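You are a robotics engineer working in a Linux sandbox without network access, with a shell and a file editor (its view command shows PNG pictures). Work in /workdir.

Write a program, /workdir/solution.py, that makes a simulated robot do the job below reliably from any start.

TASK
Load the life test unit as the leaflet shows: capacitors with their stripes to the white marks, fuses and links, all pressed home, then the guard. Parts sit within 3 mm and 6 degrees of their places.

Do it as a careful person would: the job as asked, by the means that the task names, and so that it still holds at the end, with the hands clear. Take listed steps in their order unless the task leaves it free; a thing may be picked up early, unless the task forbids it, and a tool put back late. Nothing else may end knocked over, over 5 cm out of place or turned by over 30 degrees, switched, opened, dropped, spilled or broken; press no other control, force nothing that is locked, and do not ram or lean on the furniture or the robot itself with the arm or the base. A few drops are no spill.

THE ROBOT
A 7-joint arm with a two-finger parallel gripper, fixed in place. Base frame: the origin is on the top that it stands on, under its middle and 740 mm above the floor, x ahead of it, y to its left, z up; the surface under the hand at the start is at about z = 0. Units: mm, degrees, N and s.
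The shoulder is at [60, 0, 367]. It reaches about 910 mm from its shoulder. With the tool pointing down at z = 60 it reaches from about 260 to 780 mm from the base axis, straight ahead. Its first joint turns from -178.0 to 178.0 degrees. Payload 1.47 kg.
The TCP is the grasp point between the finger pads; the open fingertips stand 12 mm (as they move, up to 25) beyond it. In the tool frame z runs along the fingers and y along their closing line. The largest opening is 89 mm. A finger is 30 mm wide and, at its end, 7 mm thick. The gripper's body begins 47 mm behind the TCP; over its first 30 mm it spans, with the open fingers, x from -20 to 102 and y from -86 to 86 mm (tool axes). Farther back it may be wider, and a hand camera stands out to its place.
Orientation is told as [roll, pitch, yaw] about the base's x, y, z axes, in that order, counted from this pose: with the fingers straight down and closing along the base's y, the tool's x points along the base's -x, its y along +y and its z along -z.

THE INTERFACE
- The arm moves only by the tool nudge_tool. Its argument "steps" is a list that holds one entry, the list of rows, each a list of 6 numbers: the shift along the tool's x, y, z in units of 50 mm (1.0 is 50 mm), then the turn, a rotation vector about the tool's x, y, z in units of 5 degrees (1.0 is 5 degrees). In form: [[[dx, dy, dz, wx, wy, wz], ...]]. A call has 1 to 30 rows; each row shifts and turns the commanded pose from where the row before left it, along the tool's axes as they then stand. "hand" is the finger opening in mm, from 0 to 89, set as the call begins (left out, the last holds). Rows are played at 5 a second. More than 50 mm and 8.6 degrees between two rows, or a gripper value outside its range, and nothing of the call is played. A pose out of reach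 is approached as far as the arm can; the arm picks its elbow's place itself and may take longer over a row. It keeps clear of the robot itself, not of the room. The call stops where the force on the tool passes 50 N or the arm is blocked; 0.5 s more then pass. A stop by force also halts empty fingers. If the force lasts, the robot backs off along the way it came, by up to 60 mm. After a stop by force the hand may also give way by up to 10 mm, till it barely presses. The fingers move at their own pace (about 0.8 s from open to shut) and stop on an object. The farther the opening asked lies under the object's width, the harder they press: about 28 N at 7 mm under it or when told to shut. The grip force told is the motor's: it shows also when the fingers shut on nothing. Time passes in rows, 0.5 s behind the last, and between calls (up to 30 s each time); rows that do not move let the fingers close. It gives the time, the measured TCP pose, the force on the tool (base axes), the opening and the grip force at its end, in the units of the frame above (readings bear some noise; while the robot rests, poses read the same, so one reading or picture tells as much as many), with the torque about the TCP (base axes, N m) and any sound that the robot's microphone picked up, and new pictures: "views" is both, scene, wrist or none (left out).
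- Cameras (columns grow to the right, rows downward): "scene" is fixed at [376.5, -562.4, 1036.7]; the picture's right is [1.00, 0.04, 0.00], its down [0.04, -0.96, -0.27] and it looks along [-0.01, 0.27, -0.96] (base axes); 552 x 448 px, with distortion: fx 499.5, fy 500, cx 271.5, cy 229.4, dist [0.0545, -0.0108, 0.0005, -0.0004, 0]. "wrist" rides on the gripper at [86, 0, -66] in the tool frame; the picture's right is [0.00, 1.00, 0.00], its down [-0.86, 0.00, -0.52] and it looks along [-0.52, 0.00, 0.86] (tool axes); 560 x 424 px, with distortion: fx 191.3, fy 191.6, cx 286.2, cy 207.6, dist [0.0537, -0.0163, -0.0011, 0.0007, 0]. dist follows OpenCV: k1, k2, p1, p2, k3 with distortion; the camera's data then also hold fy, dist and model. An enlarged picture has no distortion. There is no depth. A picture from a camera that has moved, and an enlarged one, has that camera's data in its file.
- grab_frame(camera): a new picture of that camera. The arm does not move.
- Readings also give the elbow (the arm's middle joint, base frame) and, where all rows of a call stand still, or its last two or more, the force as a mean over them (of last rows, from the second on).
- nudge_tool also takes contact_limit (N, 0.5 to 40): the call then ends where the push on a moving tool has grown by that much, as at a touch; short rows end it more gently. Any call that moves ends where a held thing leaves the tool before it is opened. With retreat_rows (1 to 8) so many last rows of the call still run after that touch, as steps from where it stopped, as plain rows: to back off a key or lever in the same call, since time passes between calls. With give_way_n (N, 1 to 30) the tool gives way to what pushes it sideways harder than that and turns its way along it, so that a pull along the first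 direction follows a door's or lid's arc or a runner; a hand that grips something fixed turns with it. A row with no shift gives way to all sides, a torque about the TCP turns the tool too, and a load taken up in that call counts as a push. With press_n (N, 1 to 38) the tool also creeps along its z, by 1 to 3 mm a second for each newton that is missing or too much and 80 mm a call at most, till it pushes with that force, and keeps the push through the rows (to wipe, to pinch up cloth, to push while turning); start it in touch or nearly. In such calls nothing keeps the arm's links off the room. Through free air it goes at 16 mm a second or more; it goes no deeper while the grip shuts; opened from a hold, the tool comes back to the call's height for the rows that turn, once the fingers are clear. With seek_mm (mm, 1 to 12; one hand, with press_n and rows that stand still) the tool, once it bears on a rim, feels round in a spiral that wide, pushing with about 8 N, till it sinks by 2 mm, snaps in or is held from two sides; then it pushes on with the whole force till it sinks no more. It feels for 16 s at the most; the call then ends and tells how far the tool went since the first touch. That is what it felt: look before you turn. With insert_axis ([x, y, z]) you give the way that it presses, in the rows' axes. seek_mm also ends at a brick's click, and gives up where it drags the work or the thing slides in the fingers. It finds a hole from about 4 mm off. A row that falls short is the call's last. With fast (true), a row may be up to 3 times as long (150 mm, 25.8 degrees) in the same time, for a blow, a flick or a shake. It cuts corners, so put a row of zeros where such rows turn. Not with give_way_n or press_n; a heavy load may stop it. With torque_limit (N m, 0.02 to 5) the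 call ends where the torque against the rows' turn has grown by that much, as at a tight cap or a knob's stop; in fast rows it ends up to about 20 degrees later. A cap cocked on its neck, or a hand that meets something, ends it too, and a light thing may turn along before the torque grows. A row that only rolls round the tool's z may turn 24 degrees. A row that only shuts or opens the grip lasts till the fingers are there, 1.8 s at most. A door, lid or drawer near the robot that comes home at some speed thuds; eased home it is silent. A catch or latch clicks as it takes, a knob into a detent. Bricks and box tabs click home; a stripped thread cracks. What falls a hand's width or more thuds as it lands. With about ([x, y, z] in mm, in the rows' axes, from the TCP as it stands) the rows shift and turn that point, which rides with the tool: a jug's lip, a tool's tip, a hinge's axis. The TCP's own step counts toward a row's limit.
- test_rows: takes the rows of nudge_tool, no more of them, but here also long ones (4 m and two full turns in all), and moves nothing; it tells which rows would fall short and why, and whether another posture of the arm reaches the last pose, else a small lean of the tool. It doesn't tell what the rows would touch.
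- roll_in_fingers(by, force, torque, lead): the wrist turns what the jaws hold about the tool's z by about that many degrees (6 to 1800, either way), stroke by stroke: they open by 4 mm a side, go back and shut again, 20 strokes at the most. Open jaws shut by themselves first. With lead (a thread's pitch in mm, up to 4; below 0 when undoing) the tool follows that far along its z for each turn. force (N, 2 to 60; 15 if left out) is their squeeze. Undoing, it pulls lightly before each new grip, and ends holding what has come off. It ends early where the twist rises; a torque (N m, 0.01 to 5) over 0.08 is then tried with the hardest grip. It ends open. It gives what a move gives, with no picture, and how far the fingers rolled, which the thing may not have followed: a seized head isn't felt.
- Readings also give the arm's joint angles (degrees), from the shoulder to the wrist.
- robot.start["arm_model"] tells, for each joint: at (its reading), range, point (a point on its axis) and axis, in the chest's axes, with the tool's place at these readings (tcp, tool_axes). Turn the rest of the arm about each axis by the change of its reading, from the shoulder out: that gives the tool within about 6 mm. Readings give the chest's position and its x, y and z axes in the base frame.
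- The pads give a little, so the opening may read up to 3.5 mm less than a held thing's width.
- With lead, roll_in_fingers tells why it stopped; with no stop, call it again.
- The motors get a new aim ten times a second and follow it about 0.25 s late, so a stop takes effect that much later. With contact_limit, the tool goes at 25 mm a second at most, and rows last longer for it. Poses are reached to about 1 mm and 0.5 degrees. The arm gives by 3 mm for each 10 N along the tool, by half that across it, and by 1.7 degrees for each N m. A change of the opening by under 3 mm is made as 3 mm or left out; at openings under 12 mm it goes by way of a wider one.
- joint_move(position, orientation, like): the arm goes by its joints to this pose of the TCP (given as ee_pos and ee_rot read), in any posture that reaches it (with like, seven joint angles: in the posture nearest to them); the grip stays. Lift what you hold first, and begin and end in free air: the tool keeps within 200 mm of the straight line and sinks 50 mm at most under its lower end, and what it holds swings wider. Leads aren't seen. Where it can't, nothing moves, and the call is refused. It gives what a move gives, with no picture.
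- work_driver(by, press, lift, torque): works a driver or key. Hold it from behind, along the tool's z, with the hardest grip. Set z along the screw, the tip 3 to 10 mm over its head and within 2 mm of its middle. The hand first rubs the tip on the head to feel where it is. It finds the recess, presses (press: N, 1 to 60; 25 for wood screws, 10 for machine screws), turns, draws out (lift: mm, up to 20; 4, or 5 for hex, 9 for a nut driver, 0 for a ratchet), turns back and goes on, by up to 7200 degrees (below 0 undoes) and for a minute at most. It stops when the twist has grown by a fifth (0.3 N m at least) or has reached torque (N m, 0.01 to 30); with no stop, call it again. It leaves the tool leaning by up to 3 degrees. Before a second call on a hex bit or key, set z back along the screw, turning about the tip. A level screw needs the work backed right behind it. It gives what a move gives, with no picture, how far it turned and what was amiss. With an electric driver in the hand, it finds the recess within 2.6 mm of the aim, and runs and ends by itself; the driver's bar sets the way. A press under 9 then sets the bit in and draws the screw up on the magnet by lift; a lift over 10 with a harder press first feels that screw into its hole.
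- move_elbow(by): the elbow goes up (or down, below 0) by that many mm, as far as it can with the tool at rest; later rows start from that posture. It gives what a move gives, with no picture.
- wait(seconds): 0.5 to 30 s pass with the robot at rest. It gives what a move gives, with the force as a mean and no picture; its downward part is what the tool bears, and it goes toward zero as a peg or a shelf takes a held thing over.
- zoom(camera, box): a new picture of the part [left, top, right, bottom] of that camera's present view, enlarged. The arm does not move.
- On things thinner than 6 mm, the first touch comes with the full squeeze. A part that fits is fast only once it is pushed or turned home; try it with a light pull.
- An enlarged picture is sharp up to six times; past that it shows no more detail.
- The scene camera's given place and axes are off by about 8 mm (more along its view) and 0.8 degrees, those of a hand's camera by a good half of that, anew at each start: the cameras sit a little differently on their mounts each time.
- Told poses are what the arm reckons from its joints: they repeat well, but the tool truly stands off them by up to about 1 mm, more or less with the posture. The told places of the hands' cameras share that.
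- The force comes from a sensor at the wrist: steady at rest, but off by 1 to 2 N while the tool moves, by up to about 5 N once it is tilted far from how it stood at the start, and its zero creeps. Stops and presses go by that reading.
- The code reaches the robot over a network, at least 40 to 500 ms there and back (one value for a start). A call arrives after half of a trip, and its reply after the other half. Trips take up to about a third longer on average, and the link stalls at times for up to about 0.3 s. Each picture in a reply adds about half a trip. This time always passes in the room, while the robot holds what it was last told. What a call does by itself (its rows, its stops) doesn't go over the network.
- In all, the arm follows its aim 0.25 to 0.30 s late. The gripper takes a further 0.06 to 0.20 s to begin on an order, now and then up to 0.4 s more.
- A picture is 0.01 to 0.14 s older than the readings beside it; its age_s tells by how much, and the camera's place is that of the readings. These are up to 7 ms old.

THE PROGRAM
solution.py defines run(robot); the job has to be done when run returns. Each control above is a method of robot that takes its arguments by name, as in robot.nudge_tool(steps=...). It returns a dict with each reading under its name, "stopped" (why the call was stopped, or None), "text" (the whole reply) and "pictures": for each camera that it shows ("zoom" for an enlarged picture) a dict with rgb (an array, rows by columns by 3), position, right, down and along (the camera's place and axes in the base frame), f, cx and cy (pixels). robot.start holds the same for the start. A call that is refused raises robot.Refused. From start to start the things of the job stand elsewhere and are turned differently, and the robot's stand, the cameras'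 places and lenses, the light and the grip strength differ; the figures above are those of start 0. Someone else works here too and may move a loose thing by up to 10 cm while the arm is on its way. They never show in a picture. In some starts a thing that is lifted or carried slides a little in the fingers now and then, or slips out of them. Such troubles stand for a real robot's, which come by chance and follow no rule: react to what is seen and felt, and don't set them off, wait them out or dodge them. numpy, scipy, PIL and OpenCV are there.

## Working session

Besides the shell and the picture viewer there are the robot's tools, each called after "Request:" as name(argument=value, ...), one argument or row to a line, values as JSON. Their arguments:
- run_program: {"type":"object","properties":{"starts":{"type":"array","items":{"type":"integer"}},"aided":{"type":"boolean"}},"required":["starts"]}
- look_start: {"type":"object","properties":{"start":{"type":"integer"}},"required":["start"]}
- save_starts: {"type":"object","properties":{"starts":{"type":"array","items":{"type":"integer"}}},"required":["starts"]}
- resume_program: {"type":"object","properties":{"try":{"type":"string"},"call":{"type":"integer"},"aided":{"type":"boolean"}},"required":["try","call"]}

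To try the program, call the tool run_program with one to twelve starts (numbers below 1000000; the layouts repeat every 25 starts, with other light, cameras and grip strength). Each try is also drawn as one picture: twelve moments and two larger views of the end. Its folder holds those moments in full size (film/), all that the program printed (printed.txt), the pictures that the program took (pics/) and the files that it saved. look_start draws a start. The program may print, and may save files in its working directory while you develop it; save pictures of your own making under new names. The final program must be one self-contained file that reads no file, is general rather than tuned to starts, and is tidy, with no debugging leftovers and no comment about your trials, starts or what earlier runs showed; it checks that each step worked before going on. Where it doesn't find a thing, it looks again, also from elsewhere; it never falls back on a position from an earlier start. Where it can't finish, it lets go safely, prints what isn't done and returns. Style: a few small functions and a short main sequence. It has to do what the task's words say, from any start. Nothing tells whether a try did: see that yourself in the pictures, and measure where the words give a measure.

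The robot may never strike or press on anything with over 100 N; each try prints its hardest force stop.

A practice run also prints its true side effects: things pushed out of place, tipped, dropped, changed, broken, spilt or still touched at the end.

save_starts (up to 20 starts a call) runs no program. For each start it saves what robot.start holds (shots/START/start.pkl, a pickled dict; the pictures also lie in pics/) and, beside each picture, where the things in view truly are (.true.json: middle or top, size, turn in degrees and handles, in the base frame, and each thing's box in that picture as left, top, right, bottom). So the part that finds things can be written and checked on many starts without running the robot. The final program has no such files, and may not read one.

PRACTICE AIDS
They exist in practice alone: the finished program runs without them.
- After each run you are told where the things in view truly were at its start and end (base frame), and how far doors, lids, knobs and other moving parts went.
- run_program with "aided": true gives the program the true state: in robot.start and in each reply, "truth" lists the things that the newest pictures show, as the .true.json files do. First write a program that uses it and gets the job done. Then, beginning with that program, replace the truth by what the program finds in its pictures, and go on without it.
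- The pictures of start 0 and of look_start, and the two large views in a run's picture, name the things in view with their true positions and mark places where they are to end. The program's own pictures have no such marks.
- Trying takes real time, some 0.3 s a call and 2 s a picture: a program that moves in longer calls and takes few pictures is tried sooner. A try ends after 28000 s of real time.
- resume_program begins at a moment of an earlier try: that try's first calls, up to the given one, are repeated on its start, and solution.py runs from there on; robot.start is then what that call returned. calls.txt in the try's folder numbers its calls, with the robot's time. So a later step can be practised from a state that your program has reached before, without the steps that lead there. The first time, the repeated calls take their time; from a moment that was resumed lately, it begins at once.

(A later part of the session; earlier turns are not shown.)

```bash
cd /workdir; ls; wc -l src/*.py dev/*.py; cat dev/mk.sh; cat dev/note.py; cat dev/e9.py
```

```text
dev
pics
runs
shots
solution.py
src
start0
   126 src/a_geometry.py
    73 src/b_things.py
   246 src/c_arm.py
   144 src/d_camera.py
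   214 src/e_bench.py
   239 src/f_fit.py
   155 src/g_plan.py
   160 src/h_bench.py
   282 src/i_work.py
   216 src/j_job.py
    44 dev/ba.py
    48 dev/base.py
    24 dev/e1.py
    19 dev/e2.py
    37 dev/e3.py
    11 dev/e4.py
    15 dev/e5.py
    42 dev/e6.py
    11 dev/e7.py
     8 dev/e8.py
    14 dev/e9.py
    33 dev/lib.py
     9 dev/mont.py
    13 dev/none1.py
    13 dev/none2.py
    74 dev/note.py
    18 dev/ns.py
    24 dev/pk.py
    20 dev/res.py
     8 dev/sheet.py
    36 dev/sim.py
    12 dev/t.py
     8 dev/t2.py
     8 dev/t3.py
     9 dev/t4.py
    18 dev/t5.py
    19 dev/t6.py
    26 dev/tf.py
    30 dev/tp.py
    22 dev/ts.py
    24 dev/ut.py
  2552 total
#!/bin/bash
cd /workdir; cat src/[a-y]_*.py "$@" > solution.py; date
import time as _time, pickle as _pickle, traceback as _tb
np.set_printoptions(precision=2,suppress=True,linewidth=200)
_N={'n':0,'hand':None}
def _overlay(view,kind,T,size=240,span=62):
    e=Evidence(view,kind,T[:3,3]); _,_,px,run=e.outline(T[None]); c=view.project(T[:3,3]); k=size/(span*e.scale)
    M=np.array([[k,0,size/2-k*c[0]],[0,k,size/2-k*c[1]]]); im=cv2.warpAffine(np.clip(view.rgb,0,255).astype('u1'),M,(size,size),flags=cv2.INTER_AREA)
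    for p,r in zip(px,run):
        a,b=((p+s*r-c)*k+size/2 for s in (-.25,.25)); cv2.line(im,tuple(np.round(np.clip(a,-999,999)*16).astype(int)),tuple(np.round(np.clip(b,-999,999)*16).astype(int)),(0,255,0),1,cv2.LINE_AA,4)
    return im
def _fmt(a):
    if isinstance(a,Kind): return name_of(a)
    if isinstance(a,Fit): return f"at {a.pose[:3,3].round(1)} z{a.pose[:3,2].round(2)} sup {np.round(a.support,2)} col {np.round(a.colour,2)} mar {a.margin:.0f}"
    if isinstance(a,Socket): return f"socket{SOCKETS.index(a)}"
    if isinstance(a,(float,np.floating)): return f"{a:.2f}"
    if isinstance(a,np.ndarray) and a.shape==(4,4): return str(untwist(a).round(1))
    return str(a)
def note(*a):
    views=[v for x in a if isinstance(x,list) for v in x if isinstance(v,View)]
    a=[x for x in a if not(isinstance(x,list) and x and isinstance(x[0],View))]; tag=''
    if views:
        _N['n']+=1; tag=f"[{_N['n']:03d}]"; kind=[x for x in a if isinstance(x,Kind)]; fit=[x for x in a if isinstance(x,Fit)]
        im=np.hstack([_overlay(v,kind[0],fit[0].pose) if fit else np.clip(v.rgb,0,255).astype('u1') for v in views]).copy()
        cv2.putText(im,f"{_N['n']} {a[0]}",(2,12),0,.42,(255,0,255),1,cv2.LINE_AA); cv2.imwrite(f"n{_N['n']:03d}.jpg",im[...,::-1])
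    h=_N['hand']; kind=[x for x in a if isinstance(x,Kind)]; fit=[x for x in a if isinstance(x,Fit)]
    if kind and fit and _N.get('truth'):
        k=kind[0]; T=fit[0].pose; c=apply(T,[(0,0,-k.pin_length/2 if k is not GUARD else -24.5)])[0]
        ts=[t for t in _N['truth'] if k.family in t['name'] and (k.colour in t['name'] or k is GUARD)]
        if ts:
            t=min(ts,key=lambda t:norm(c-t['centre'])); a.append(f"| err {(c-t['centre']).round(1)} tilt {t['tilt']} yaw {t['yaw']:.0f}/{heading(T):.0f}")
    with open('log.txt','a') as f: f.write(f"t{h.reading['time']:.0f} c{_N.get('calls',0)} cpu{_time.process_time():.0f} {tag} "+' '.join(map(_fmt,a))+'\n')
_init,_call=Hand.__init__,Hand.call
def _i(self,robot): _init(self,robot); _N['hand']=self
def _c(self,control,**k):
    _N['calls']=_N.get('calls',0)+1
    r=_call(self,control,**k)
    if r.get('truth'): _N['truth']=r['truth']
    if 'sound' in r['text'] or 'thud' in r['text'] or 'click' in r['text'].replace("brick's click",''): note('SOUND',[l for l in r['text'].split('\n') if 'sound' in l or 'thud' in l or 'click' in l])
    if r.get('stopped') and 'as much as was asked' not in r['stopped']: note('STOPPED',control,r['stopped'][:150])
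    return r
Hand.__init__,Hand.call=_i,_c

_persist=persist
def persist(worker,step,*a,**k):
    b,e=worker.bench,worker.eye; tag=str(SOCKETS.index(a[0])) if a else step.__name__
    if not _N.get('saved'): _N['saved']=1; _pickle.dump({k:v for k,v in worker.hand.robot.start.items()},open('start.pkl','wb'))
    if b.unit is not None:
        _pickle.dump(dict(mount=e.mount,gains=e.gains,unit=b.unit,kit=b.kit,leaf=b.leaflet,level=b.level,parts=[(tuple(p.kind),p.pose) for p in b.parts],filled=[SOCKETS.index(s) for s in b.filled],calls=_N['calls']),open(f'state{tag}.pkl','wb'))
    note('=====',tag,'call',_N.get('calls',0))
    return _persist(worker,step,*a,**k)
import builtins as _b
def print(*a): note('PRINT',*a); (a[0]!='Setback:') and _b.print(*a)

class Cap(Exception): pass
def probe(hand,way):
    f0=hand.rest(); t0=np.array(hand.reading['wrist_torque']); aim=hand.aim
    r=hand.step(-1.8*way); F=np.array(r['ft_force'])-f0; M=np.array(r['wrist_torque'])-t0
    hand.step(1.8*way); R=hand.pose[:3,:3]
    return f"PROBE F{(F@R).round(1)} r{((np.cross(F,M)*1000/max(F@F,.1))@R).round(0)} up{(UP@R).round(2)} q{hand.joints.round()}"
_rec=recover
def recover(worker):
    _N['setbacks']=_N.get('setbacks',0)+1
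    if _N['setbacks']>_N.get('most',2): worker.back_off(); raise Cap('setbacks')
    _rec(worker)
_c2=Hand.call
def _c3(self,control,**k):
    if self.reading['time']-self.robot.start['time']>_N.get('limit',2600) and not _N.get('t0'): raise Cap('time')
    return _c2(self,control,**k)
Hand.call=_c3
_run=run
def run(robot):
    try: _run(robot)
    except Cap as c: print('CAP',c)
    note('END wall',_time.time()-_T0)
_T0=_time.time()

def _run(robot):
    hand=Hand(robot); eye=Eye(hand); zero=hand.rest(); hand.aim=hand.pose; start=hand.pose[:3,3].copy()
    P=apply(hand.pose,[(0,0,20)])[0]
    ax=hand.pose[:3,1]*[1,1,0]; ax/=norm(ax); ay=np.cross(UP,ax); B=np.c_[ax,ay,UP]
    note('axes',ax,ay,start,[eye.snap(P-[0,0,15],50)])
    def st(v):
        r=hand.step(B@np.array(v,float)); note(((hand.aim[:3,3]-start)@B).round(1),((hand.pose[:3,3]-start)@B).round(2),((np.array(r['ft_force'])-zero)@B).round(1),(np.array(r['wrist_torque'])@B).round(3),r['width'],r.get('heard'))
    for _ in range(5): st((0,0,-.6))
    note('pic',[eye.snap(P-[0,0,15],50)])
    for d in [(0,.4,0)]*3+[(0,-.4,0)]*6+[(0,.4,0)]*3+[(.4,0,0)]*3+[(-.4,0,0)]*6+[(.4,0,0)]*3: st(d)
    for _ in range(5): st((0,0,-.6))
    note('pic',[eye.snap(P-[0,0,15],50)])
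    truth(hand,'fuse',P)
```

```bash
cd /workdir; cat src/a_*.py src/b_*.py src/c_*.py
```

```text
"""Load the life test unit: capacitors, fuses, links, then the guard.

All lengths are in mm. Poses are 4 x 4 matrices; most helpers also take stacks of them.
"""
from collections import namedtuple
from contextlib import suppress
from copy import copy
from functools import cache

import cv2
import numpy as np
from scipy.optimize import least_squares
from scipy.spatial import ConvexHull
from scipy.spatial.transform import Rotation


class Setback(Exception):
    """A step did not work; the caller may look again and try anew."""


class Moved(Setback):
    """The part is not quite where it was measured."""


# ---------------------------------------------------------------- poses and solids

DOWN = np.diag([-1.0, 1.0, -1.0])
UP = np.array([0.0, 0.0, 1.0])
RANDOM = np.random.default_rng(0)


def pose(R=np.eye(3), p=(0, 0, 0)):
    R, p = np.asarray(R, float), np.asarray(p, float)
    T = np.zeros(np.broadcast_shapes(R.shape[:-2], p.shape[:-1]) + (4, 4))
    T[..., :3, :3], T[..., :3, 3], T[..., 3, 3] = R, p, 1
    return T


def shift(x=0.0, y=0.0, z=0.0):
    return pose(p=np.stack(np.broadcast_arrays(x, y, z), -1))


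def rotation(vector):
    vector = np.asarray(vector, float)
    return Rotation.from_rotvec(vector.reshape(-1, 3)).as_matrix().reshape(vector.shape + (3,))


def turn(axis, degrees):
    return pose(rotation(np.radians(degrees)[..., None] * np.eye(3)["xyz".index(axis)]))


def twist(v):
    """The pose for a shift (mm) and a rotation vector (degrees)."""
    return pose(rotation(np.radians(v[..., 3:])), v[..., :3])


def untwist(T):
    vector = Rotation.from_matrix(T[..., :3, :3].reshape(-1, 3, 3)).as_rotvec(degrees=True)
    return np.concatenate([T[..., :3, 3], vector.reshape(T.shape[:-2] + (3,))], -1)


def inverse(T):
    R = np.swapaxes(T[..., :3, :3], -1, -2)
    return pose(R, -(R @ T[..., :3, 3:])[..., 0])


def apply(T, points):
    """Carry n x 3 points by one pose, or by each of a stack of poses."""
    return np.asarray(points, float) @ np.swapaxes(T[..., :3, :3], -1, -2) + T[..., None, :3, 3]


def flat(x, y, yaw, z=0.0):
    return shift(x, y, z) @ turn("z", yaw)


def heading(T):
    return np.degrees(np.arctan2(T[..., 1, 0], T[..., 0, 0]))


def norm(v):
    return np.sqrt((np.asarray(v, float) ** 2).sum(-1))


def apart(A, B):
    """Distance (mm) and angle (degrees) between two poses."""
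    d = untwist(inverse(A) @ B)
    return norm(d[..., :3]), norm(d[..., 3:])


def grid(*axes):
    return np.stack(np.meshgrid(*axes, indexing="ij"), -1).reshape(-1, len(axes)).astype(float)


def circle(radius, z, degrees=np.arange(0, 360, 11.25)):
    a = np.radians(degrees)
    return np.c_[radius * np.sin(a), -radius * np.cos(a), z + 0 * a]


Solid = namedtuple("Solid", "pose half round")


def block(frame, x, y, length, width, low, high, round=False):
    """An upright box, or a cylinder, in the given frame."""
    return Solid(frame @ shift(x, y, (low + high) / 2), np.array([length, width, high - low]) / 2, round)


def distance(solid, points):
    q = (points - solid.pose[:3, 3]) @ solid.pose[:3, :3]
    if solid.round:
        q = np.stack([np.hypot(q[..., 0], q[..., 1]), q[..., 2]], -1)
    q = np.abs(q) - solid.half[int(solid.round):]
    return norm(np.maximum(q, 0)) + np.minimum(q.max(-1), 0)


def clearance(centres, radii, solids, far=40.0):
    """The least gap between each set of spheres and the solids, counted up to `far`."""
    sets = centres.reshape((-1,) + centres.shape[-2:])
    gap = np.full(len(sets), far)
    middle = sets.mean(1)
    reach = (norm(sets - middle[:, None]) + radii).max(1)
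    for solid in solids:
        near = np.flatnonzero(distance(solid, middle) - reach < gap)
        gap[near] = np.minimum(gap[near], (distance(solid, sets[near]) - radii).min(-1))
    return gap.reshape(centres.shape[:-2])


# ---------------------------------------------------------------- the things of the job

# A part's frame lies in the middle of its body: z up as fitted, x across, the stripe towards -y.
Kind = namedtuple("Kind", "colour family size pin_length bevel")
BLUE = Kind("blue", "capacitor", (30, 30, 40), 6, 1.3)
BROWN = Kind("brown", "capacitor", (25, 25, 32), 6, 1.3)
YELLOW = Kind("yellow", "fuse", (28.8, 8.8, 20.8), 11.2, 1.0)
RED = Kind("red", "fuse", (28.8, 8.8, 20.8), 11.2, 1.0)
ORANGE = Kind("orange", "fuse", (28.8, 8.8, 20.8), 11.2, 1.0)
LINK = Kind("white", "link", (30, 11.2, 22), 12, 2.0)
GUARD = Kind("red", "guard", (50, 13, 23), 0, 1.3)
KINDS = [GUARD, BLUE, BROWN, YELLOW, RED, ORANGE, LINK]

# The sockets in the leaflet's order: kind, place on the unit, height of the seat above the table.
Socket = namedtuple("Socket", "kind x y z")
SOCKETS = [Socket(BLUE, -58, 56, 36), Socket(BROWN, 0, 56, 36), Socket(BLUE, 58, 56, 36),
           Socket(BROWN, -58, 6, 36), Socket(BLUE, 0, 6, 36), Socket(BROWN, 58, 6, 36),
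           Socket(YELLOW, -58, -48, 42), Socket(RED, 0, -48, 42), Socket(ORANGE, 58, -48, 42),
           Socket(LINK, -29, -82, 42), Socket(LINK, 29, -82, 42)]
BOARD_TOP, PCB_TOP, COLLAR_TOP, RING_TOP, SLOT_TOP = 12.0, 36.0, 47.0, 20.0, 25.0
RINGS = [(-295, -30, 32), (-235, -30, 27), (-175, -30, 32), (-295, 60, 27), (-235, 60, 32), (-175, 60, 27)]
SLOTS = [(175, -25, 36, 13), (235, -25, 36, 13), (295, -25, 36, 13), (190, -80, 35, 16), (260, -80, 35, 16)]
GUARD_DROP, GUARD_Y = 60.5, 31
LEAFLET_SIZE, LEAFLET_LEAN = (420, 305), 30

ROOM = [block(np.eye(4), 0, 0, 4000, 4000, -200, 0)]
CLUTTER = [block(np.eye(4), 0, 0, 4000, 4000, -200, 62)]
STAND = [block(np.eye(4), 0, 45, 280, 352, 75, 100), block(np.eye(4), 0, 0, 214, 214, 0, 75, True),
         block(np.eye(4), 60, 0, 130, 130, 100, 420, True), block(np.eye(4), -80, 165, 110, 110, 100, 1500, True)]


def name_of(kind):
    return f"{kind.colour} {kind.family}" if kind.family in ("capacitor", "fuse") else kind.family


def kit_solids(kit):
    return ([block(kit, 0, 0, 700, 320, 0, BOARD_TOP)]
            + [block(kit, x, y, d, d, 0, RING_TOP, True) for x, y, d in RINGS]
            + [block(kit, x, y, a, b, 0, SLOT_TOP) for x, y, a, b in SLOTS])


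def unit_solids(unit):
    solids = [block(unit, 0, 0, 230, 200, 0, PCB_TOP)]
    for kind, x, y, z in SOCKETS:
        if kind.family == "capacitor":
            solids.append(block(unit, x, y, kind.size[0] + 8, kind.size[0] + 8, 0, COLLAR_TOP, True))
        else:
            solids.append(block(unit, x, y, 37, 18, 0, z))
    for sx, sy in grid([-1, 1], [-1, 1]):
        solids += [block(unit, 84 * sx, 31 + 56.5 * sy, 17, 6, 0, 47), block(unit, 98 * sx, 31 + 40 * sy, 6, 17, 0, 47)]
    return solids


def leaflet_solids(foot):
    """`foot` lies at the middle of the leaflet's lower edge, with y towards its back."""
    width, height = LEAFLET_SIZE
    return [block(foot @ turn("x", -LEAFLET_LEAN), 0, 60, width + 20, 126, -20, height + 8)]


def part_solids(kind, T):
    width, depth, height = kind.size
    if kind is GUARD:
        return [block(T, 0, 0, width, depth, -12, 12), block(T, 0, 0, 190, 108, -GUARD_DROP, -11)]
    pins = (12, 12) if kind.family == "capacitor" else (24, 4)
    return [block(T, 0, 0, width, depth, -height / 2, height / 2, kind.family == "capacitor"),
            block(T, 0, 0, *pins, -height / 2 - kind.pin_length, -height / 2)]


def seat(unit, socket):
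    """The pose of a part that is pressed home in this socket."""
    return unit @ shift(socket.x, socket.y, socket.z + socket.kind.size[2] / 2)


# ---------------------------------------------------------------- the arm and its hand

def fingertip(opening):
    """How far the fingertips stand beyond the TCP; they swing on 55 mm links."""
    return np.sqrt(55.0 ** 2 - (opening / 2 - 9) ** 2) - 29.3


def finger_spheres(opening, shut_to=None):
    """Spheres (x, y, z, radius) that cover both fingers while they shut from one opening to another."""
    spheres = []
    for width in {opening, opening if shut_to is None else shut_to}:
        pad = [(x, y, z, 1.5) for x, y, z in grid(np.linspace(-14.5, 14.5, 7), [1.5, 5.5], [-1.5, -6])]
        back = [(x, 7, z, 7) for x, z in grid([-9, 0, 9], [-17, -26, -35, -46])]
        edge = [(x, y, z, 2) for x, y, z in grid([-14, 14], [2, 12], [-12, -19, -27, -37])]
        link = [(0, 14 + 7.5 * i, -47 - 6.5 * i, 8) for i in range(5)]
        finger = np.array(pad + back + edge + link) + [0, width / 2, fingertip(width), 0]
        spheres += [finger, finger * [1, -1, 1, 1]]
    return np.concatenate(spheres)


PALM = np.array([(x * (14 + 0.12 * (-59 - z)), y, z, 13) for x, y, z in
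                 grid([-1, 1], [-39, -20, 0, 20, 39], [-59, -78, -98, -120, -142])]
                + [(0, 0, -168, 48), (93, 0, -84, 21), (72, 0, -101, 9), (57, 0, -113, 9)])


def hand_spheres(opening, shut_to=None):
    return np.concatenate([finger_spheres(opening, shut_to), PALM])


def gap_of(spheres, T, solids):
    return clearance(apply(T, spheres[:, :3]), spheres[:, 3], solids)


class Arm:
    """Kinematics from robot.start['arm_model']; joint angles are in degrees."""

    def __init__(self, start):
        model = start["arm_model"]
        chest = pose(np.transpose(start["chest axes"]), start["chest position"])
        self.zero, self.limits = np.array(model["at"]), np.array(model["range"]).T
        self.points = apply(chest, model["point"])
        self.axes = np.array(model["axis"]) @ chest[:3, :3].T
        self.axes /= norm(self.axes)[:, None]
        self.tool = tool_pose(start)
        shoulder, _, _, elbow, wrist, _, flange = self.points
        fore = self.axes[4] * np.sign(self.axes[4] @ (elbow - wrist))
        back = self.axes[6] * np.sign(self.axes[6] @ (flange - self.tool[:3, 3]))
        self.links = ([(2, shoulder + (elbow - shoulder) * s, 65) for s in (0.45, 0.7, 1)]
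                      + [(3, (elbow + wrist + 240 * fore) / 2, 62)]
                      + [(4, wrist + s * fore, 50) for s in (240, 180, 120, 60)] + [(4, wrist, 52)]
                      + [(5, flange + s * back, 47) for s in (50, 90, 125)])
        self.radii = np.array([link[2] for link in self.links], float)

    def chain(self, q):
        """The motion of each link since the start, for a stack of postures."""
        R = rotation(np.radians(q - self.zero)[..., None] * self.axes)
        steps = pose(R, self.points - (R @ self.points[..., None])[..., 0])
        for i in range(1, 7):
            steps[:, i] = steps[:, i - 1] @ steps[:, i]
        return steps

    def forward(self, q):
        return self.chain(q)[:, 6] @ self.tool

    def solve(self, targets, q, rounds=45):
        """Damped least squares from the postures q; also tells which of them arrived."""
        q = np.array(q, float)
        low, high = self.limits[0] + 5, self.limits[1] - 5
        low[3], high[3] = 24, 167
        for step in range(rounds + 1):
            chain = self.chain(q)
            T = chain[:, 6] @ self.tool
            spin = untwist(targets @ inverse(T))[:, 3:]
            error = np.concatenate([targets[..., :3, 3] - T[:, :3, 3], 4 * spin], 1)
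            if step == rounds or norm(error).max() < 0.1:
                break
            axes = (chain[..., :3, :3] @ self.axes[..., None])[..., 0]
            points = (chain[..., :3, :3] @ self.points[..., None])[..., 0] + chain[..., :3, 3]
            J = np.concatenate([np.radians(np.cross(axes, T[:, None, :3, 3] - points)), 4 * axes], 2)
            J[((q <= low) & ((J @ error[..., None])[..., 0] < 0)) | ((q >= high) & ((J @ error[..., None])[..., 0] > 0))] = 0
            change = (J @ np.linalg.solve(np.swapaxes(J, 1, 2) @ J + 0.05 * np.eye(6), error[..., None]))[..., 0]
            q += change / np.maximum(1, np.abs(change).max(1, keepdims=True) / 25)
            if step < rounds // 2 and rounds > 20:
                q[:, ::2] = (q[:, ::2] + 180) % 360 - 180
                q[:, 1::2] = np.clip(q[:, 1::2], low[1::2], high[1::2])
            else:
                q = np.clip(q, low, high)
        return q, norm(error) < 1.0

    def room(self, q, solids):
        """The least gap between the arm's links and the solids, its stand or its own hand."""
        chain = self.chain(q)
        centres = np.stack([apply(chain[:, i], [c])[:, 0] for i, c, _ in self.links], 1)
        palm = apply(chain[:, 6] @ self.tool, [(0, 0, -100), (93, 0, -84), (0, 0, -10), (0, 0, -230)])
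        own = norm(palm[:, :, None] - centres[:, None, :4]) - self.radii[:4] - np.array([60, 25, 50, 50])[:, None]
        camera = norm(palm[:, 1:2] - centres[:, 4:9]) - self.radii[4:9] - 22
        return np.min([clearance(centres[:, 1:], self.radii[1:], solids + STAND), own.min((1, 2)), camera.min(1)], 0)

    def postures(self, targets, solids, near):
        """For each target the handiest clear posture, and its cost (infinite where there is none)."""
        seeds = np.array([(-0.7 * a, 25, a, 105, b, c, 0) for a, b, c in
                          [(0, 0, 50), (0, 80, 70), (0, -80, 70), (0, 0, -30), (0, 0, 130),
                           (60, -40, 70), (-60, 40, 70), (0, 170, 40)]], float)
        wrist = apply(targets, [(0, 0, -250)])[:, 0] - self.points[0]
        q = np.tile(np.vstack([seeds, near]), (len(targets), 1, 1))
        q[:, :-1, 0] += np.degrees(np.arctan2(wrist[:, 1], wrist[:, 0]))[:, None]
        q, each = q.reshape(-1, 7), np.repeat(targets, q.shape[1], 0)
        q[:, 6] = (q[:, 6] + heading(inverse(self.forward(q)) @ each) + 180) % 360 - 180
        q, arrived = self.solve(each, q)
        room = self.room(q, solids)
        margin = np.minimum(q - self.limits[0], self.limits[1] - q)
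        cost = (np.abs(q - near).max(1) / 150 + np.abs(q[:, 2]) / 90 + (np.maximum(25 - margin, 0) / 12).sum(1)
                + (40 - room) / 15 + np.maximum(50 - q[:, 3], 0) / 15 + np.maximum(np.abs(q[:, 4]) - 120, 0) / 60)
        cost = np.where(arrived & (room > 6), cost, np.inf).reshape(len(targets), -1)
        best = cost.argmin(1)
        return q.reshape(len(targets), -1, 7)[np.arange(len(targets)), best], cost.min(1)

    def route(self, start, goal, spheres, solids):
        """Postures to pass so that straight runs of the joints keep clear; the goal comes last."""
        def gaps(q):
            return np.minimum(self.room(q, solids), gap_of(spheres, self.forward(q), solids + STAND))

        def clear(a, b):
            steps = np.linspace(0, 1, int(np.abs(b - a).max() / 2.5) + 3)[:, None]
            q = a + (b - a) * steps
            ends = norm(self.forward(q)[:, None, :3, 3] - places)
            return (gaps(q) > np.minimum(22, (slack + 0.2 * ends).min(1))).all()

        places = self.forward(np.array([start, goal]))[:, :3, 3]
        slack = np.minimum(gaps(np.array([start, goal])), 22) - 4
        if slack[1] < -5:
            raise Setback("the goal of the move is not in free air")
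        if clear(start, goal):
            return [goal]
        ends = np.array([start, goal])
        lifted = [self.solve(shift(z=rise) @ self.forward(ends), ends, 20)[0] for rise in (60, 140, 240)]
        firsts, lasts = [start] + [q[0] for q in lifted], [goal] + [q[1] for q in lifted]
        pairs = sorted(((i, j) for i in range(4) for j in range(4)), key=sum)[1:]
        for i, j in pairs:
            if clear(firsts[i], lasts[j]) and clear(start, firsts[i]) and clear(lasts[j], goal):
                return [firsts[i]][:i] + [lasts[j]][:j] + [goal]
        vias = (start + goal) / 2 + RANDOM.normal(size=(300, 7)) * [30, 25, 30, 25, 50, 35, 20] + [0, -20, 0, -10, 0, 0, 0]
        vias = np.clip(vias, self.limits[0] + 25, self.limits[1] - 25)
        for via in vias[gaps(vias) > 39][:25]:
            ups = [next((i for i in range(4) if clear(q[i], via) and clear(q[0], q[i])), None) for q in (firsts, lasts)]
            if None not in ups:
                return [firsts[ups[0]]][:ups[0]] + [via] + [lasts[ups[1]]][:ups[1]] + [goal]
        raise Setback("no clear way for the arm")


def tool_pose(reading):
    return pose(Rotation.from_euler("xyz", reading["ee_rot"], degrees=True).as_matrix() @ DOWN, reading["ee_pos"])


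class Hand:
    """The robot's controls, in terms of poses."""

    def __init__(self, robot):
        self.robot, self.reading, self.arm = robot, robot.start, Arm(robot.start)
        self.aim, self.load = self.pose, np.zeros((0, 4))

    def call(self, control, **arguments):
        try:
            reply = getattr(self.robot, control)(**arguments)
        except self.robot.Refused as refusal:
            raise Setback(f"{control} was refused: {refusal}") from None
        if "ee_pos" in reply:
            self.reading = reply
        return reply

    @property
    def pose(self):
        return tool_pose(self.reading)

    @property
    def joints(self):
        return np.array(self.reading["joint angles"])

    @property
    def width(self):
        return self.reading["width"]

    def rest(self):
        return np.array(self.call("wait", seconds=0.5)["ft_force"])

    def grip(self, opening):
        self.call("nudge_tool", steps=[[[0] * 6]], hand=float(opening))

    def step(self, way):
        """Shift the aim a little, whatever the force, and stay there for a steady reading."""
        reply = self.call("nudge_tool", steps=[[[*(way @ self.aim[:3, :3] / 50), 0, 0, 0]] + [[0] * 6] * 2])
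        self.aim = self.pose if reply["stopped"] else pose(p=way) @ self.aim
        return reply

    def line(self, target, pace=20.0, **options):
        """Go straight to the target by `pace` mm a row; tells why it stopped, if it did."""
        way = untwist(inverse(self.aim) @ target)
        count = int(max(norm(way[:3]) / pace, norm(way[3:]) / 5)) + 1
        shifts = way[:3] / count @ rotation(np.radians(way[3:]) * np.arange(count)[:, None] / count)
        rows = np.c_[shifts / 50, np.tile(way[3:] / count / 5, (count, 1))].tolist()
        for first in range(0, count, 30):
            stopped = self.call("nudge_tool", steps=[rows[first:first + 30]], **options)["stopped"]
            if stopped:
                self.aim = self.pose
                return stopped
        self.aim = target
        return None

    def travel(self, target, solids, posture=None):
        """Go by the joints to a pose in free air, round whatever is in the way."""
        if posture is None:
            (posture,), (cost,) = self.arm.postures(target[None], solids, self.joints)
            if not np.isfinite(cost):
                raise Setback("the pose is out of reach")
        spheres = np.concatenate([hand_spheres(self.width), self.load])
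        for via in self.arm.route(self.joints, posture, spheres, solids):
            for q in self.legs(self.joints, via):
                self.swing(q, target if np.array_equal(q, posture) else None)

    def swing(self, q, target=None, splits=3):
        """One joint_move; where it is refused, the same way is tried in halves."""
        T = self.arm.forward(q[None])[0] if target is None else target
        angles = Rotation.from_matrix(T[:3, :3] @ DOWN).as_euler("xyz", degrees=True)
        try:
            reply = self.call("joint_move", position=T[:3, 3].tolist(), orientation=angles.tolist(), like=q.tolist())
        except Setback as setback:
            note("refused", setback, self.joints.round(), q.round(), self.pose, T)
            if not splits:
                raise
            self.swing((self.joints + q) / 2, None, splits - 1)
            return self.swing(q, target, splits - 1)
        self.aim = self.pose if reply["stopped"] else T
        if reply["stopped"]:
            raise Setback(f"the arm was stopped on its way: {reply['stopped']}")
        if np.abs(self.joints - q).max() > 8: note("posture differs", self.joints.round(), q.round())

    def legs(self, a, b):
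        """Split a run of the joints till each piece is nearly straight, as joint_move wants it."""
        steps = np.linspace(0, 1, 11)[:, None]
        way = self.arm.forward(a + (b - a) * steps)[:, :3, 3]
        bulge = norm(way - (way[0] + (way[-1] - way[0]) * steps)).max()
        if bulge < 130 and way[:, 2].min() > min(way[0, 2], way[-1, 2]) - 30:
            return [b]
        return self.legs(a, (a + b) / 2) + self.legs((a + b) / 2, b)
```

```bash
cd /workdir; cat src/d_*.py src/e_*.py
```

```text
# ---------------------------------------------------------------- cameras

class View:
    """A picture with its camera; `mount` corrects the told place and `gains` the colour cast."""

    def __init__(self, picture, mount=np.eye(4), gains=1.0):
        axes = np.c_[picture["right"], picture["down"], picture["along"]]
        self.told = pose(Rotation.from_matrix(axes).as_matrix(), picture["position"])
        self.pose = self.told @ mount
        self.rgb = (picture["rgb"] * np.float32(gains)).astype(np.float32)
        self.f, self.centre = picture["f"], np.array([picture["cx"], picture["cy"]])
        self.bend = picture.get("dist", (0.0, 0.0))[:2]
        self.size = np.array(self.rgb.shape[1::-1])

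    def depth(self, points):
        return (points - self.pose[:3, 3]) @ self.pose[:3, 2]

    def project(self, points):
        q = (np.asarray(points, float) - self.pose[:3, 3]) @ self.pose[:3, :3]
        u = q[..., :2] / np.maximum(q[..., 2:], 1.0)
        r2 = np.minimum((u * u).sum(-1, keepdims=True), 3.0)
        return u * (1 + self.bend[0] * r2 + self.bend[1] * r2 * r2) * self.f + self.centre

    def at_height(self, pixel, z):
        ray = self.pose[:3, :3] @ np.append((pixel - self.centre) / self.f, 1)
        return self.pose[:3, 3] + ray * (z - self.pose[2, 3]) / ray[2]

    def shows(self, pixels, border=0):
        return ((pixels >= border) & (pixels <= self.size - 1 - border)).all(-1)

    def plan(self, frame, half, scale, image=None):
        """The picture laid out flat on the frame's x-y plane, with columns along x and rows along y."""
        x, y = (np.arange(-round(h * scale), round(h * scale) + 1) / scale for h in half)
        points = frame[:3, 3] + x[None, :, None] * frame[:3, 0] + y[:, None, None] * frame[:3, 1]
        return sample(self.rgb if image is None else image, self.project(points))


def sample(image, pixels):
    """The image's values at these pixels; zero outside it."""
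    count = pixels.size // 2
    places = np.zeros((count // 1000 + 1, 1000, 2), np.float32)
    places.reshape(-1, 2)[:count] = np.clip(pixels.reshape(-1, 2), -9, 9999)
    values = cv2.remap(image, places, None, cv2.INTER_LINEAR)
    return values.reshape((-1,) + image.shape[2:])[:count].reshape(pixels.shape[:-1] + image.shape[2:])


def blur(image, sigma):
    return cv2.GaussianBlur(np.asarray(image, np.float32), (0, 0), float(sigma))


def ramp(values, zero, one):
    return np.clip((values - zero) / (one - zero), 0, 1).astype(np.float32)


def tints(rgb):
    """Redness and blueness against green, free of the brightness, and the brightness itself."""
    logs = np.log(rgb + 8)
    return logs[..., 0] - logs[..., 1], logs[..., 2] - logs[..., 1], rgb.max(-1)


def shade(rgb, name):
    """How much each pixel, from 0 to 1, has the colour of this material."""
    red, blue, light = tints(rgb)
    rules = {"pcb": lambda: ramp(red, -0.15, -0.35) * ramp(blue, 0.0, -0.12),
             "wood": lambda: ramp(red - blue, 0.2, 0.35) * ramp(red, 0.45, 0.3) * ramp(blue, -0.9, -0.7) * ramp(red, -0.1, 0),
             "table": lambda: ramp(blue - red, 0.25, 0.5) * ramp(blue, 0.05, 0.2),
             "white": lambda: ramp(np.abs(red - blue), 0.3, 0.15) * ramp(np.abs(red), 0.25, 0.12) * ramp(light, 70, 110),
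             "metal": lambda: ramp(np.abs(red - blue), 0.3, 0.12) * ramp(np.abs(red), 0.25, 0.12),
             "gold": lambda: ramp(blue, -0.35, -0.5) * ramp(red, 0.45, 0.33),
             "blue": lambda: (ramp(blue - red, 0, 0.3) * ramp(blue, 0, 0.12) + ramp(blue - red, 0.7, 1.2)) / 2,
             "brown": lambda: ramp(red, 0.19, 0.27) * ramp(red, 0.75, 0.6) * ramp(blue, -0.6, -0.45) * ramp(light, 220, 170),
             "yellow": lambda: ramp(blue, -0.36, -0.55) * ramp(red, 0.38, 0.28),
             "orange": lambda: ramp(red, 0.24, 0.36) * ramp(red, 0.9, 0.75) * ramp(light / 500 - blue, 0.62, 0.76),
             "red": lambda: ramp(red, 0.25, 0.6) * ramp(blue + 0.45 * red, -0.05, 0.1)}
    return rules[name]() * ramp(light, 15, 30)


class Eye:
    """Takes pictures and knows where the hand must stand for them."""

    def __init__(self, hand):
        self.hand, self.mount, self.gains = hand, np.eye(4), 1.0
        self.lens = View(hand.robot.start["pictures"]["wrist"])
        self.on_tool = inverse(hand.pose) @ self.lens.told

    def scene(self):
        return View(self.hand.call("grab_frame", camera="scene")["pictures"]["scene"])

    def snap(self, point, span):
        """An enlarged wrist picture that shows about `span` mm round the point."""
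        self.lens.pose = self.hand.pose @ self.on_tool @ self.mount
        height = np.clip(span * self.lens.f / max(self.lens.depth(point), 30), self.lens.size[1] / 6, self.lens.size[1] / 1.25)
        half = self.lens.size / self.lens.size[1] * height / 2
        middle = np.clip(self.lens.project(point), half, self.lens.size - half)
        box = np.r_[middle - half, middle + half].tolist()
        return View(self.hand.call("zoom", camera="wrist", box=box)["pictures"]["zoom"], self.mount, self.gains)

    def tool_at(self, view):
        """The tool's pose when the picture was taken."""
        return view.told @ inverse(self.on_tool)

    def stations(self, point, sights, ranges, lifts=(8, 20)):
        """Tool poses that show the point along each line of sight, clear above the fingers, at any roll."""
        poses = []
        for sight in sights:
            side = np.cross(sight, [1, 0.01, 0])
            frame = pose(np.c_[side / norm(side), np.cross(sight, side) / norm(side), sight], point)
            for roll, far, lift in grid(np.arange(0, 360, 30), ranges, lifts):
                poses.append(frame @ shift(z=-far) @ turn("z", roll) @ turn("x", -lift) @ inverse(self.on_tool))
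        return np.array(poses)

    def look(self, point, span, sights, ranges, solids, wish=None):
        """Picture the point from the handiest station that is clear and has a free line of sight."""
        hand, poses = self.hand, self.stations(point, sights, ranges)
        lenses = (poses @ self.on_tool)[:, :3, 3]
        lines = point + (lenses - point)[:, None] * np.linspace(0.2, 1, 17)[:, None]
        spheres = np.concatenate([hand_spheres(hand.width), hand.load])
        free = (gap_of(spheres, poses, solids + STAND + CLUTTER) > 24) & (clearance(lines, np.zeros(17), solids + STAND) > 8)
        poses = poses[free]
        effort = apart(hand.pose, poses)[1] / 200 + (1 + poses[:, 2, 2]) * 2 + (0 if wish is None else wish(poses))
        order = np.argsort(effort)
        for batch in np.array_split(order, len(order) // 60 + 1):
            if not len(batch):
                break
            postures, costs = hand.arm.postures(poses[batch], solids, hand.joints)
            for i in np.argsort(costs + effort[batch])[:min(3, np.isfinite(costs).sum())]:
                try:
                    hand.travel(poses[batch[i]], solids + CLUTTER, postures[i])
                except Setback:
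                    continue
                hand.rest()
                return self.snap(point, span)
        raise Setback("no place to look from")


def sight(lean, bearing):
    """A line of sight that looks down, `lean` degrees off the vertical, towards the bearing."""
    return (turn("z", bearing) @ turn("y", -lean))[:3, :3] @ -UP


def sights_round(*leans, step=45):
    return [sight(lean, bearing) for lean in leans for bearing in (range(0, 360, step) if lean else [0])]


# ---------------------------------------------------------------- finding the unit, the board and the leaflet

def drawing(half, scale, shapes):
    """A template from (x, y, length, width, value) rectangles; a width of 0 makes a disc."""
    x, y = np.meshgrid(*(np.arange(-round(h * scale), round(h * scale) + 1) / scale for h in half))
    image = np.zeros(x.shape, np.float32)
    for cx, cy, length, width, value in shapes:
        inset = (np.minimum(length / 2 - np.abs(x - cx), width / 2 - np.abs(y - cy)) if width
                 else length / 2 - np.hypot(x - cx, y - cy))
        image += (value - image) * np.clip(inset * scale + 0.5, 0, 1)
    return image


def peak(scores):
    """The best score and its place, in pixels from the middle."""
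    row, column = np.unravel_index(scores.argmax(), scores.shape)
    place = np.array([column, row], float)
    if 0 < row < scores.shape[0] - 1 and 0 < column < scores.shape[1] - 1:
        for axis, (a, b, c) in enumerate([scores[row, column - 1:column + 2], scores[row - 1:row + 2, column]]):
            place[axis] += (a - c) / (2 * min(a - 2 * b + c, -1e-9))
    return scores.max(), place - (np.array(scores.shape[::-1]) - 1) / 2


def mosaic(views, images, frame, half, scale):
    """The mean of the views' images, laid out flat on the frame."""
    cover = sum(view.plan(frame, half, scale, np.ones(image.shape, np.float32)) for view, image in zip(views, images))
    return sum(view.plan(frame, half, scale, image) for view, image in zip(views, images)) / np.maximum(cover, 1)


def search_plan(views, layers, half, scale, guess, radius, yaws):
    """Where on the bench the (material, height, shapes) layers fit best; returns a score up to 1 and the frame."""
    smooth = [blur(view.rgb, max(0.5, 0.4 * view.f / max(view.depth(guess[:3, 3]), 200) / scale)) for view in views]
    prepared = [([shade(rgb, name) for rgb in smooth], z, drawing(half, scale, shapes)) for name, z, shapes in layers]
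    full = sum(np.maximum(template, 0).sum() for _, _, template in prepared)
    best = (-np.inf, guess)
    for yaw in yaws:
        frame = guess @ turn("z", yaw)
        scores = sum(cv2.matchTemplate(mosaic(views, masks, frame @ shift(z=z), np.add(half, radius), scale),
                                       template, cv2.TM_CCORR) for masks, z, template in prepared)
        score, place = peak(scores / full)
        if score > best[0]:
            best = (score, frame @ shift(*place / scale))
    return best


def search_unit(view, guess, radius, yaws=np.arange(0, 360, 6)):
    pcb = [(0, 0, 270, 240, -1), (0, 0, 228, 198, 1)] + [(s.x, s.y, 37, 18, -1) for s in SOCKETS[6:]]
    layers = [("pcb", PCB_TOP, pcb)] + [(s.kind.colour, s.z, [(s.x, s.y, 36, 17, 10)]) for s in SOCKETS[6:9]]
    _, frame = search_plan([view], layers, (135, 120), 0.2, guess, radius, yaws)
    return search_plan([view], layers, (135, 120), 0.7, frame, 12, np.arange(-5, 5.1, 1))


def search_kit(views, guess, radius=220, yaws=np.arange(0, 360, 3)):
    outline = [(0, 0, 760, 380, -1), (0, 0, 700, 320, 1), (0, 0, 330, 320, 0.3), (243, 85, 200, 130, 0)]
    holders = [(x, y, d, 0, 6) for x, y, d in RINGS] + [(*slot, 6) for slot in SLOTS]
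    layers = [("wood", BOARD_TOP, outline), ("table", 0, [(0, 0, 760, 380, 1), (0, 0, 700, 320, -1)]),
              ("white", 22, holders)]
    _, frame = search_plan(views, layers, (380, 190), 0.15, guess, radius, yaws)
    return search_plan(views, layers, (380, 190), 0.5, frame, 15, np.arange(-3, 3.1, 0.5))


Landmark = namedtuple("Landmark", "point half shapes")


def socket_landmarks(socket):
    kind, x, y, z = socket
    if kind.family == "capacitor":
        holes = [shape for dy in (-5, 5) for shape in [(0, dy, 4.4, 0, 1), (0, dy, 2.6, 0, -1)]]
        return [Landmark((x, y, z), (4, 9), holes),
                Landmark((x, y - kind.size[0] / 2 - 3.2, COLLAR_TOP), (8, 3.5), [(0, 0, 10.6, 3.2, 1)])]
    if kind.family == "fuse":
        return [Landmark((x, y, z - 1), (21, 12), [(0, 0, 36.6, 17.6, 1)])]
    return [Landmark((x, y, z), (15, 5), [shape for dx in (-9.5, 9.5) for shape in [(dx, 0, 6.8, 0, 1), (dx, 0, 5, 0, 0)]])]


def holder_landmarks():
    return ([Landmark((x, y, RING_TOP), (11.5, 11.5), [(0, 0, d, 0, 1), (0, 0, 16, 0, 0)]) for x, y, d in RINGS]
            + [Landmark((x, y, SLOT_TOP), (16, b / 2 - 1), [(0, 0, a, b, 1), (0, 0, 26, b - 10, 0)]) for x, y, a, b in SLOTS])


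def spot(view, frame, landmarks, radius, scale=5):
    """The landmarks that show within `radius` of their places, and their pixels."""
    points, pixels = [], []
    for point, half, shapes in landmarks:
        patch = frame @ shift(*point)
        if not view.shows(view.project(apply(patch, grid([-half[0], half[0]], [-half[1], half[1]], [0]))), 3).all():
            continue
        plan = view.plan(patch, np.add(half, radius), scale)
        grey = plan[..., 0] if half[0] > 20 else plan[..., 2] if half[0] > 11 else plan.mean(2)
        score, place = peak(cv2.matchTemplate(grey, blur(drawing(half, scale, shapes), 0.3 * scale), cv2.TM_CCOEFF_NORMED))
        if score > 0.62 and np.abs(place).max() < radius * scale - 1:
            points.append(point)
            pixels.append(view.project(apply(patch, [(*place / scale, 0)])[0]))
    return np.reshape(points, (-1, 3)), np.reshape(pixels, (-1, 2))


def align(views, frame, landmarks, radii, least=4):
    """Move a frame on the bench till its landmarks fall on what the views show."""
    for radius in radii:
        found = [(view, *spot(view, frame, landmarks, radius)) for view in views]
        points = np.concatenate([p for _, p, _ in found])
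        if len(points) < least:
            raise Setback("too few landmarks are in sight")
        seen = np.array([view.at_height(u, p[2]) for view, ps, us in found for p, u in zip(ps, us)])
        fit = least_squares(lambda v: np.r_[(apply(frame @ flat(*v), points) - seen)[:, :2].ravel(), 0.2 * v[2]],
                            np.zeros(3), loss="soft_l1", f_scale=0.3)
        frame = frame @ flat(*fit.x)
    if (norm(fit.fun[:-1].reshape(-1, 2)) < 1.2).sum() < least:
        raise Setback("the landmarks do not agree")
    return frame


def calibrate(views, unit):
    """From several views of the unit: the wrist camera's true seat on the hand, and the unit's frame."""
    landmarks = [mark for socket in SOCKETS for mark in socket_landmarks(socket)]
    frames = [search_unit(view, unit, 40, np.arange(-6, 7, 3))[1] for view in views]
    state = np.zeros(12)

    def unpack(v):
        return twist(v[:6]), unit @ twist(v[6:])

    def errors(v):
        mount, frame = unpack(v)
        rows = [v * [0.08, 0.08, 0.08, 0.4, 0.4, 0.4, 0, 0, 1, 1, 1, 0]]
        for view, (points, pixels) in zip(views, found):
            view.pose = view.told @ mount
            rows.append((view.project(apply(frame, points)) - pixels).ravel())
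        return np.concatenate(rows)

    for radius in (4, 2.5, 1.5):
        found = [spot(view, frame, landmarks, radius) for view, frame in zip(views, frames)]
        state = least_squares(errors, state, loss="soft_l1", f_scale=0.5).x
        misfit = np.abs(errors(state)[12:])
        frames = [unpack(state)[1]] * len(views)
    if sum(len(points) >= 6 for points, _ in found) < 3 or np.median(misfit) > 0.8:
        raise Setback("the wrist camera could not be calibrated on the unit")
    marks = apply(frames[0], [socket_landmarks(socket)[1].point for socket in SOCKETS[:6]])
    white = np.concatenate([sample(view.rgb, view.project(marks)) for view in views])
    white = white[white.min(1) > 60]
    return *unpack(state), np.median(white[:, 1:2] / white, 0)


def search_leaflet(views, kit):
    """The leaflet stands behind the board; its pale sheet is matched in its own leaning plane."""
    width, height = LEAFLET_SIZE
    masks = [2 * shade(blur(view.rgb, 1.5), "white") - shade(view.rgb, "table") for view in views]
    rim = np.linspace(-1, 1, 15)
    edge = np.array([(width / 2 * s, 0, 0, 0, 0, 1) for s in np.r_[rim, rim]]
                    + [(width / 2 * side, 0, height * 0.3 * (1 + s), -side, 0, 0) for s in rim for side in (-1, 1)])

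    def scores(states, band):
        sheets = kit @ flat(*states.T) @ turn("x", -LEAFLET_LEAN)
        inner, outer = (apply(sheets, edge[:, :3] + sign * band * edge[:, 3:]) for sign in (1, -1))
        total = 0
        for view, mask in zip(views, masks):
            a, b = view.project(inner), view.project(outer)
            total = total + ((sample(mask, a) - sample(mask, b)) * (view.shows(a) & view.shows(b))).mean(1)
        return total / len(views)

    states = grid(np.arange(-260, 261, 14), np.arange(170, 361, 7), np.arange(-24, 25, 3))
    for band, spread in ((9, 0), (6, 4), (4, 2), (3, 1)):
        states = states + RANDOM.normal(size=states.shape) * [1.5, 1, 0.3] * spread
        score = scores(states, band)
        states = np.repeat(states[np.argsort(-score)[:15]], 40, 0)
    return score.max(), kit @ flat(*states[0])


def silhouettes(view, solids, margin=0.0):
    """An image that is 1 where these solids stand in the view."""
    image = np.zeros(view.rgb.shape[:2], np.float32)
    for solid in solids:
        corners = np.vstack([circle(1, z) for z in (-1, 1)]) if solid.round else grid(*[np.linspace(-1, 1, 7)] * 3)
        points = apply(solid.pose, corners * (solid.half + margin))
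        points = points[view.depth(points) > 30]
        if len(points) > 3:
            cv2.fillConvexPoly(image, cv2.convexHull(view.project(points).round().astype(np.int32)), 1.0)
    return image


def part_mask(view, kind, kit):
    """The pixels of this kind's colour; off the board a blue one has to be bluer than the table, and not in shade."""
    smooth = blur(view.rgb, 0.8)
    mask = shade(smooth, kind.colour)
    if kind is not BLUE:
        return mask
    board, (red, blue, light) = silhouettes(view, kit_solids(kit)[:1], -2), tints(smooth)
    table = (mask > 0.4) * (1 - board)
    usual_tint, usual_light = (blur(image * table, 25) / (blur(table, 25) + 1e-3) for image in (blue - red, light))
    return np.where(board > 0, ramp(mask, 0.2, 0.6), ramp(blue - red - usual_tint, 0.08, 0.3) * ramp(light - usual_light, -60, -30))


def spot_parts(views, kind, kit, height, others):
    """Places near the board that look like a part of this kind, best first; `others` are left out."""
    frame, half, scale = kit @ shift(0, 40, height), (520, 300), 0.5
    size = {"capacitor": kind.size[0] + 2, "guard": 26}.get(kind.family, 22)
    core, rim = drawing((40, 40), scale, [(0, 0, size, 0, 1)]), drawing((40, 40), scale, [(0, 0, 78, 0, 1), (0, 0, 56, 0, 0)])
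    total = cover = best = 0
    for view in views:
        shown = 1 - silhouettes(view, others, 1.5)
        mask, seen = (view.plan(frame, half, scale, image) for image in (part_mask(view, kind, kit) * shown, shown))
        inner, outer, known, round_known = (cv2.filter2D(image, -1, kernel / kernel.sum(), borderType=cv2.BORDER_CONSTANT)
                                            for image in (mask, seen) for kernel in (core, rim))
        score = inner - outer / np.maximum(round_known, 0.3) * known
        if kind is LINK:
            gold = blur(view.plan(frame, half, scale, shade(view.rgb, "gold") * shown), 2)
            score *= 0.6 + 0.6 * ramp(cv2.dilate(gold, np.ones((21, 21))), 0.02, 0.12)
        total, cover, best = total + score, cover + known, np.maximum(best, score)
    scores = blur((total / np.maximum(cover, 1) + best) / 2, 1)
    rows, columns = np.nonzero((scores == cv2.dilate(scores, np.ones((13, 13)))) & (scores > 0.08))
    places = apply(frame, np.c_[columns / scale - half[0], rows / scale - half[1], 0 * rows])
    scores = scores[rows, columns] * (1 - 0.6 * ramp(distance(kit_solids(kit)[0], places * [1, 1, 0]), 30, 60))
    return places[np.argsort(-scores)]
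```

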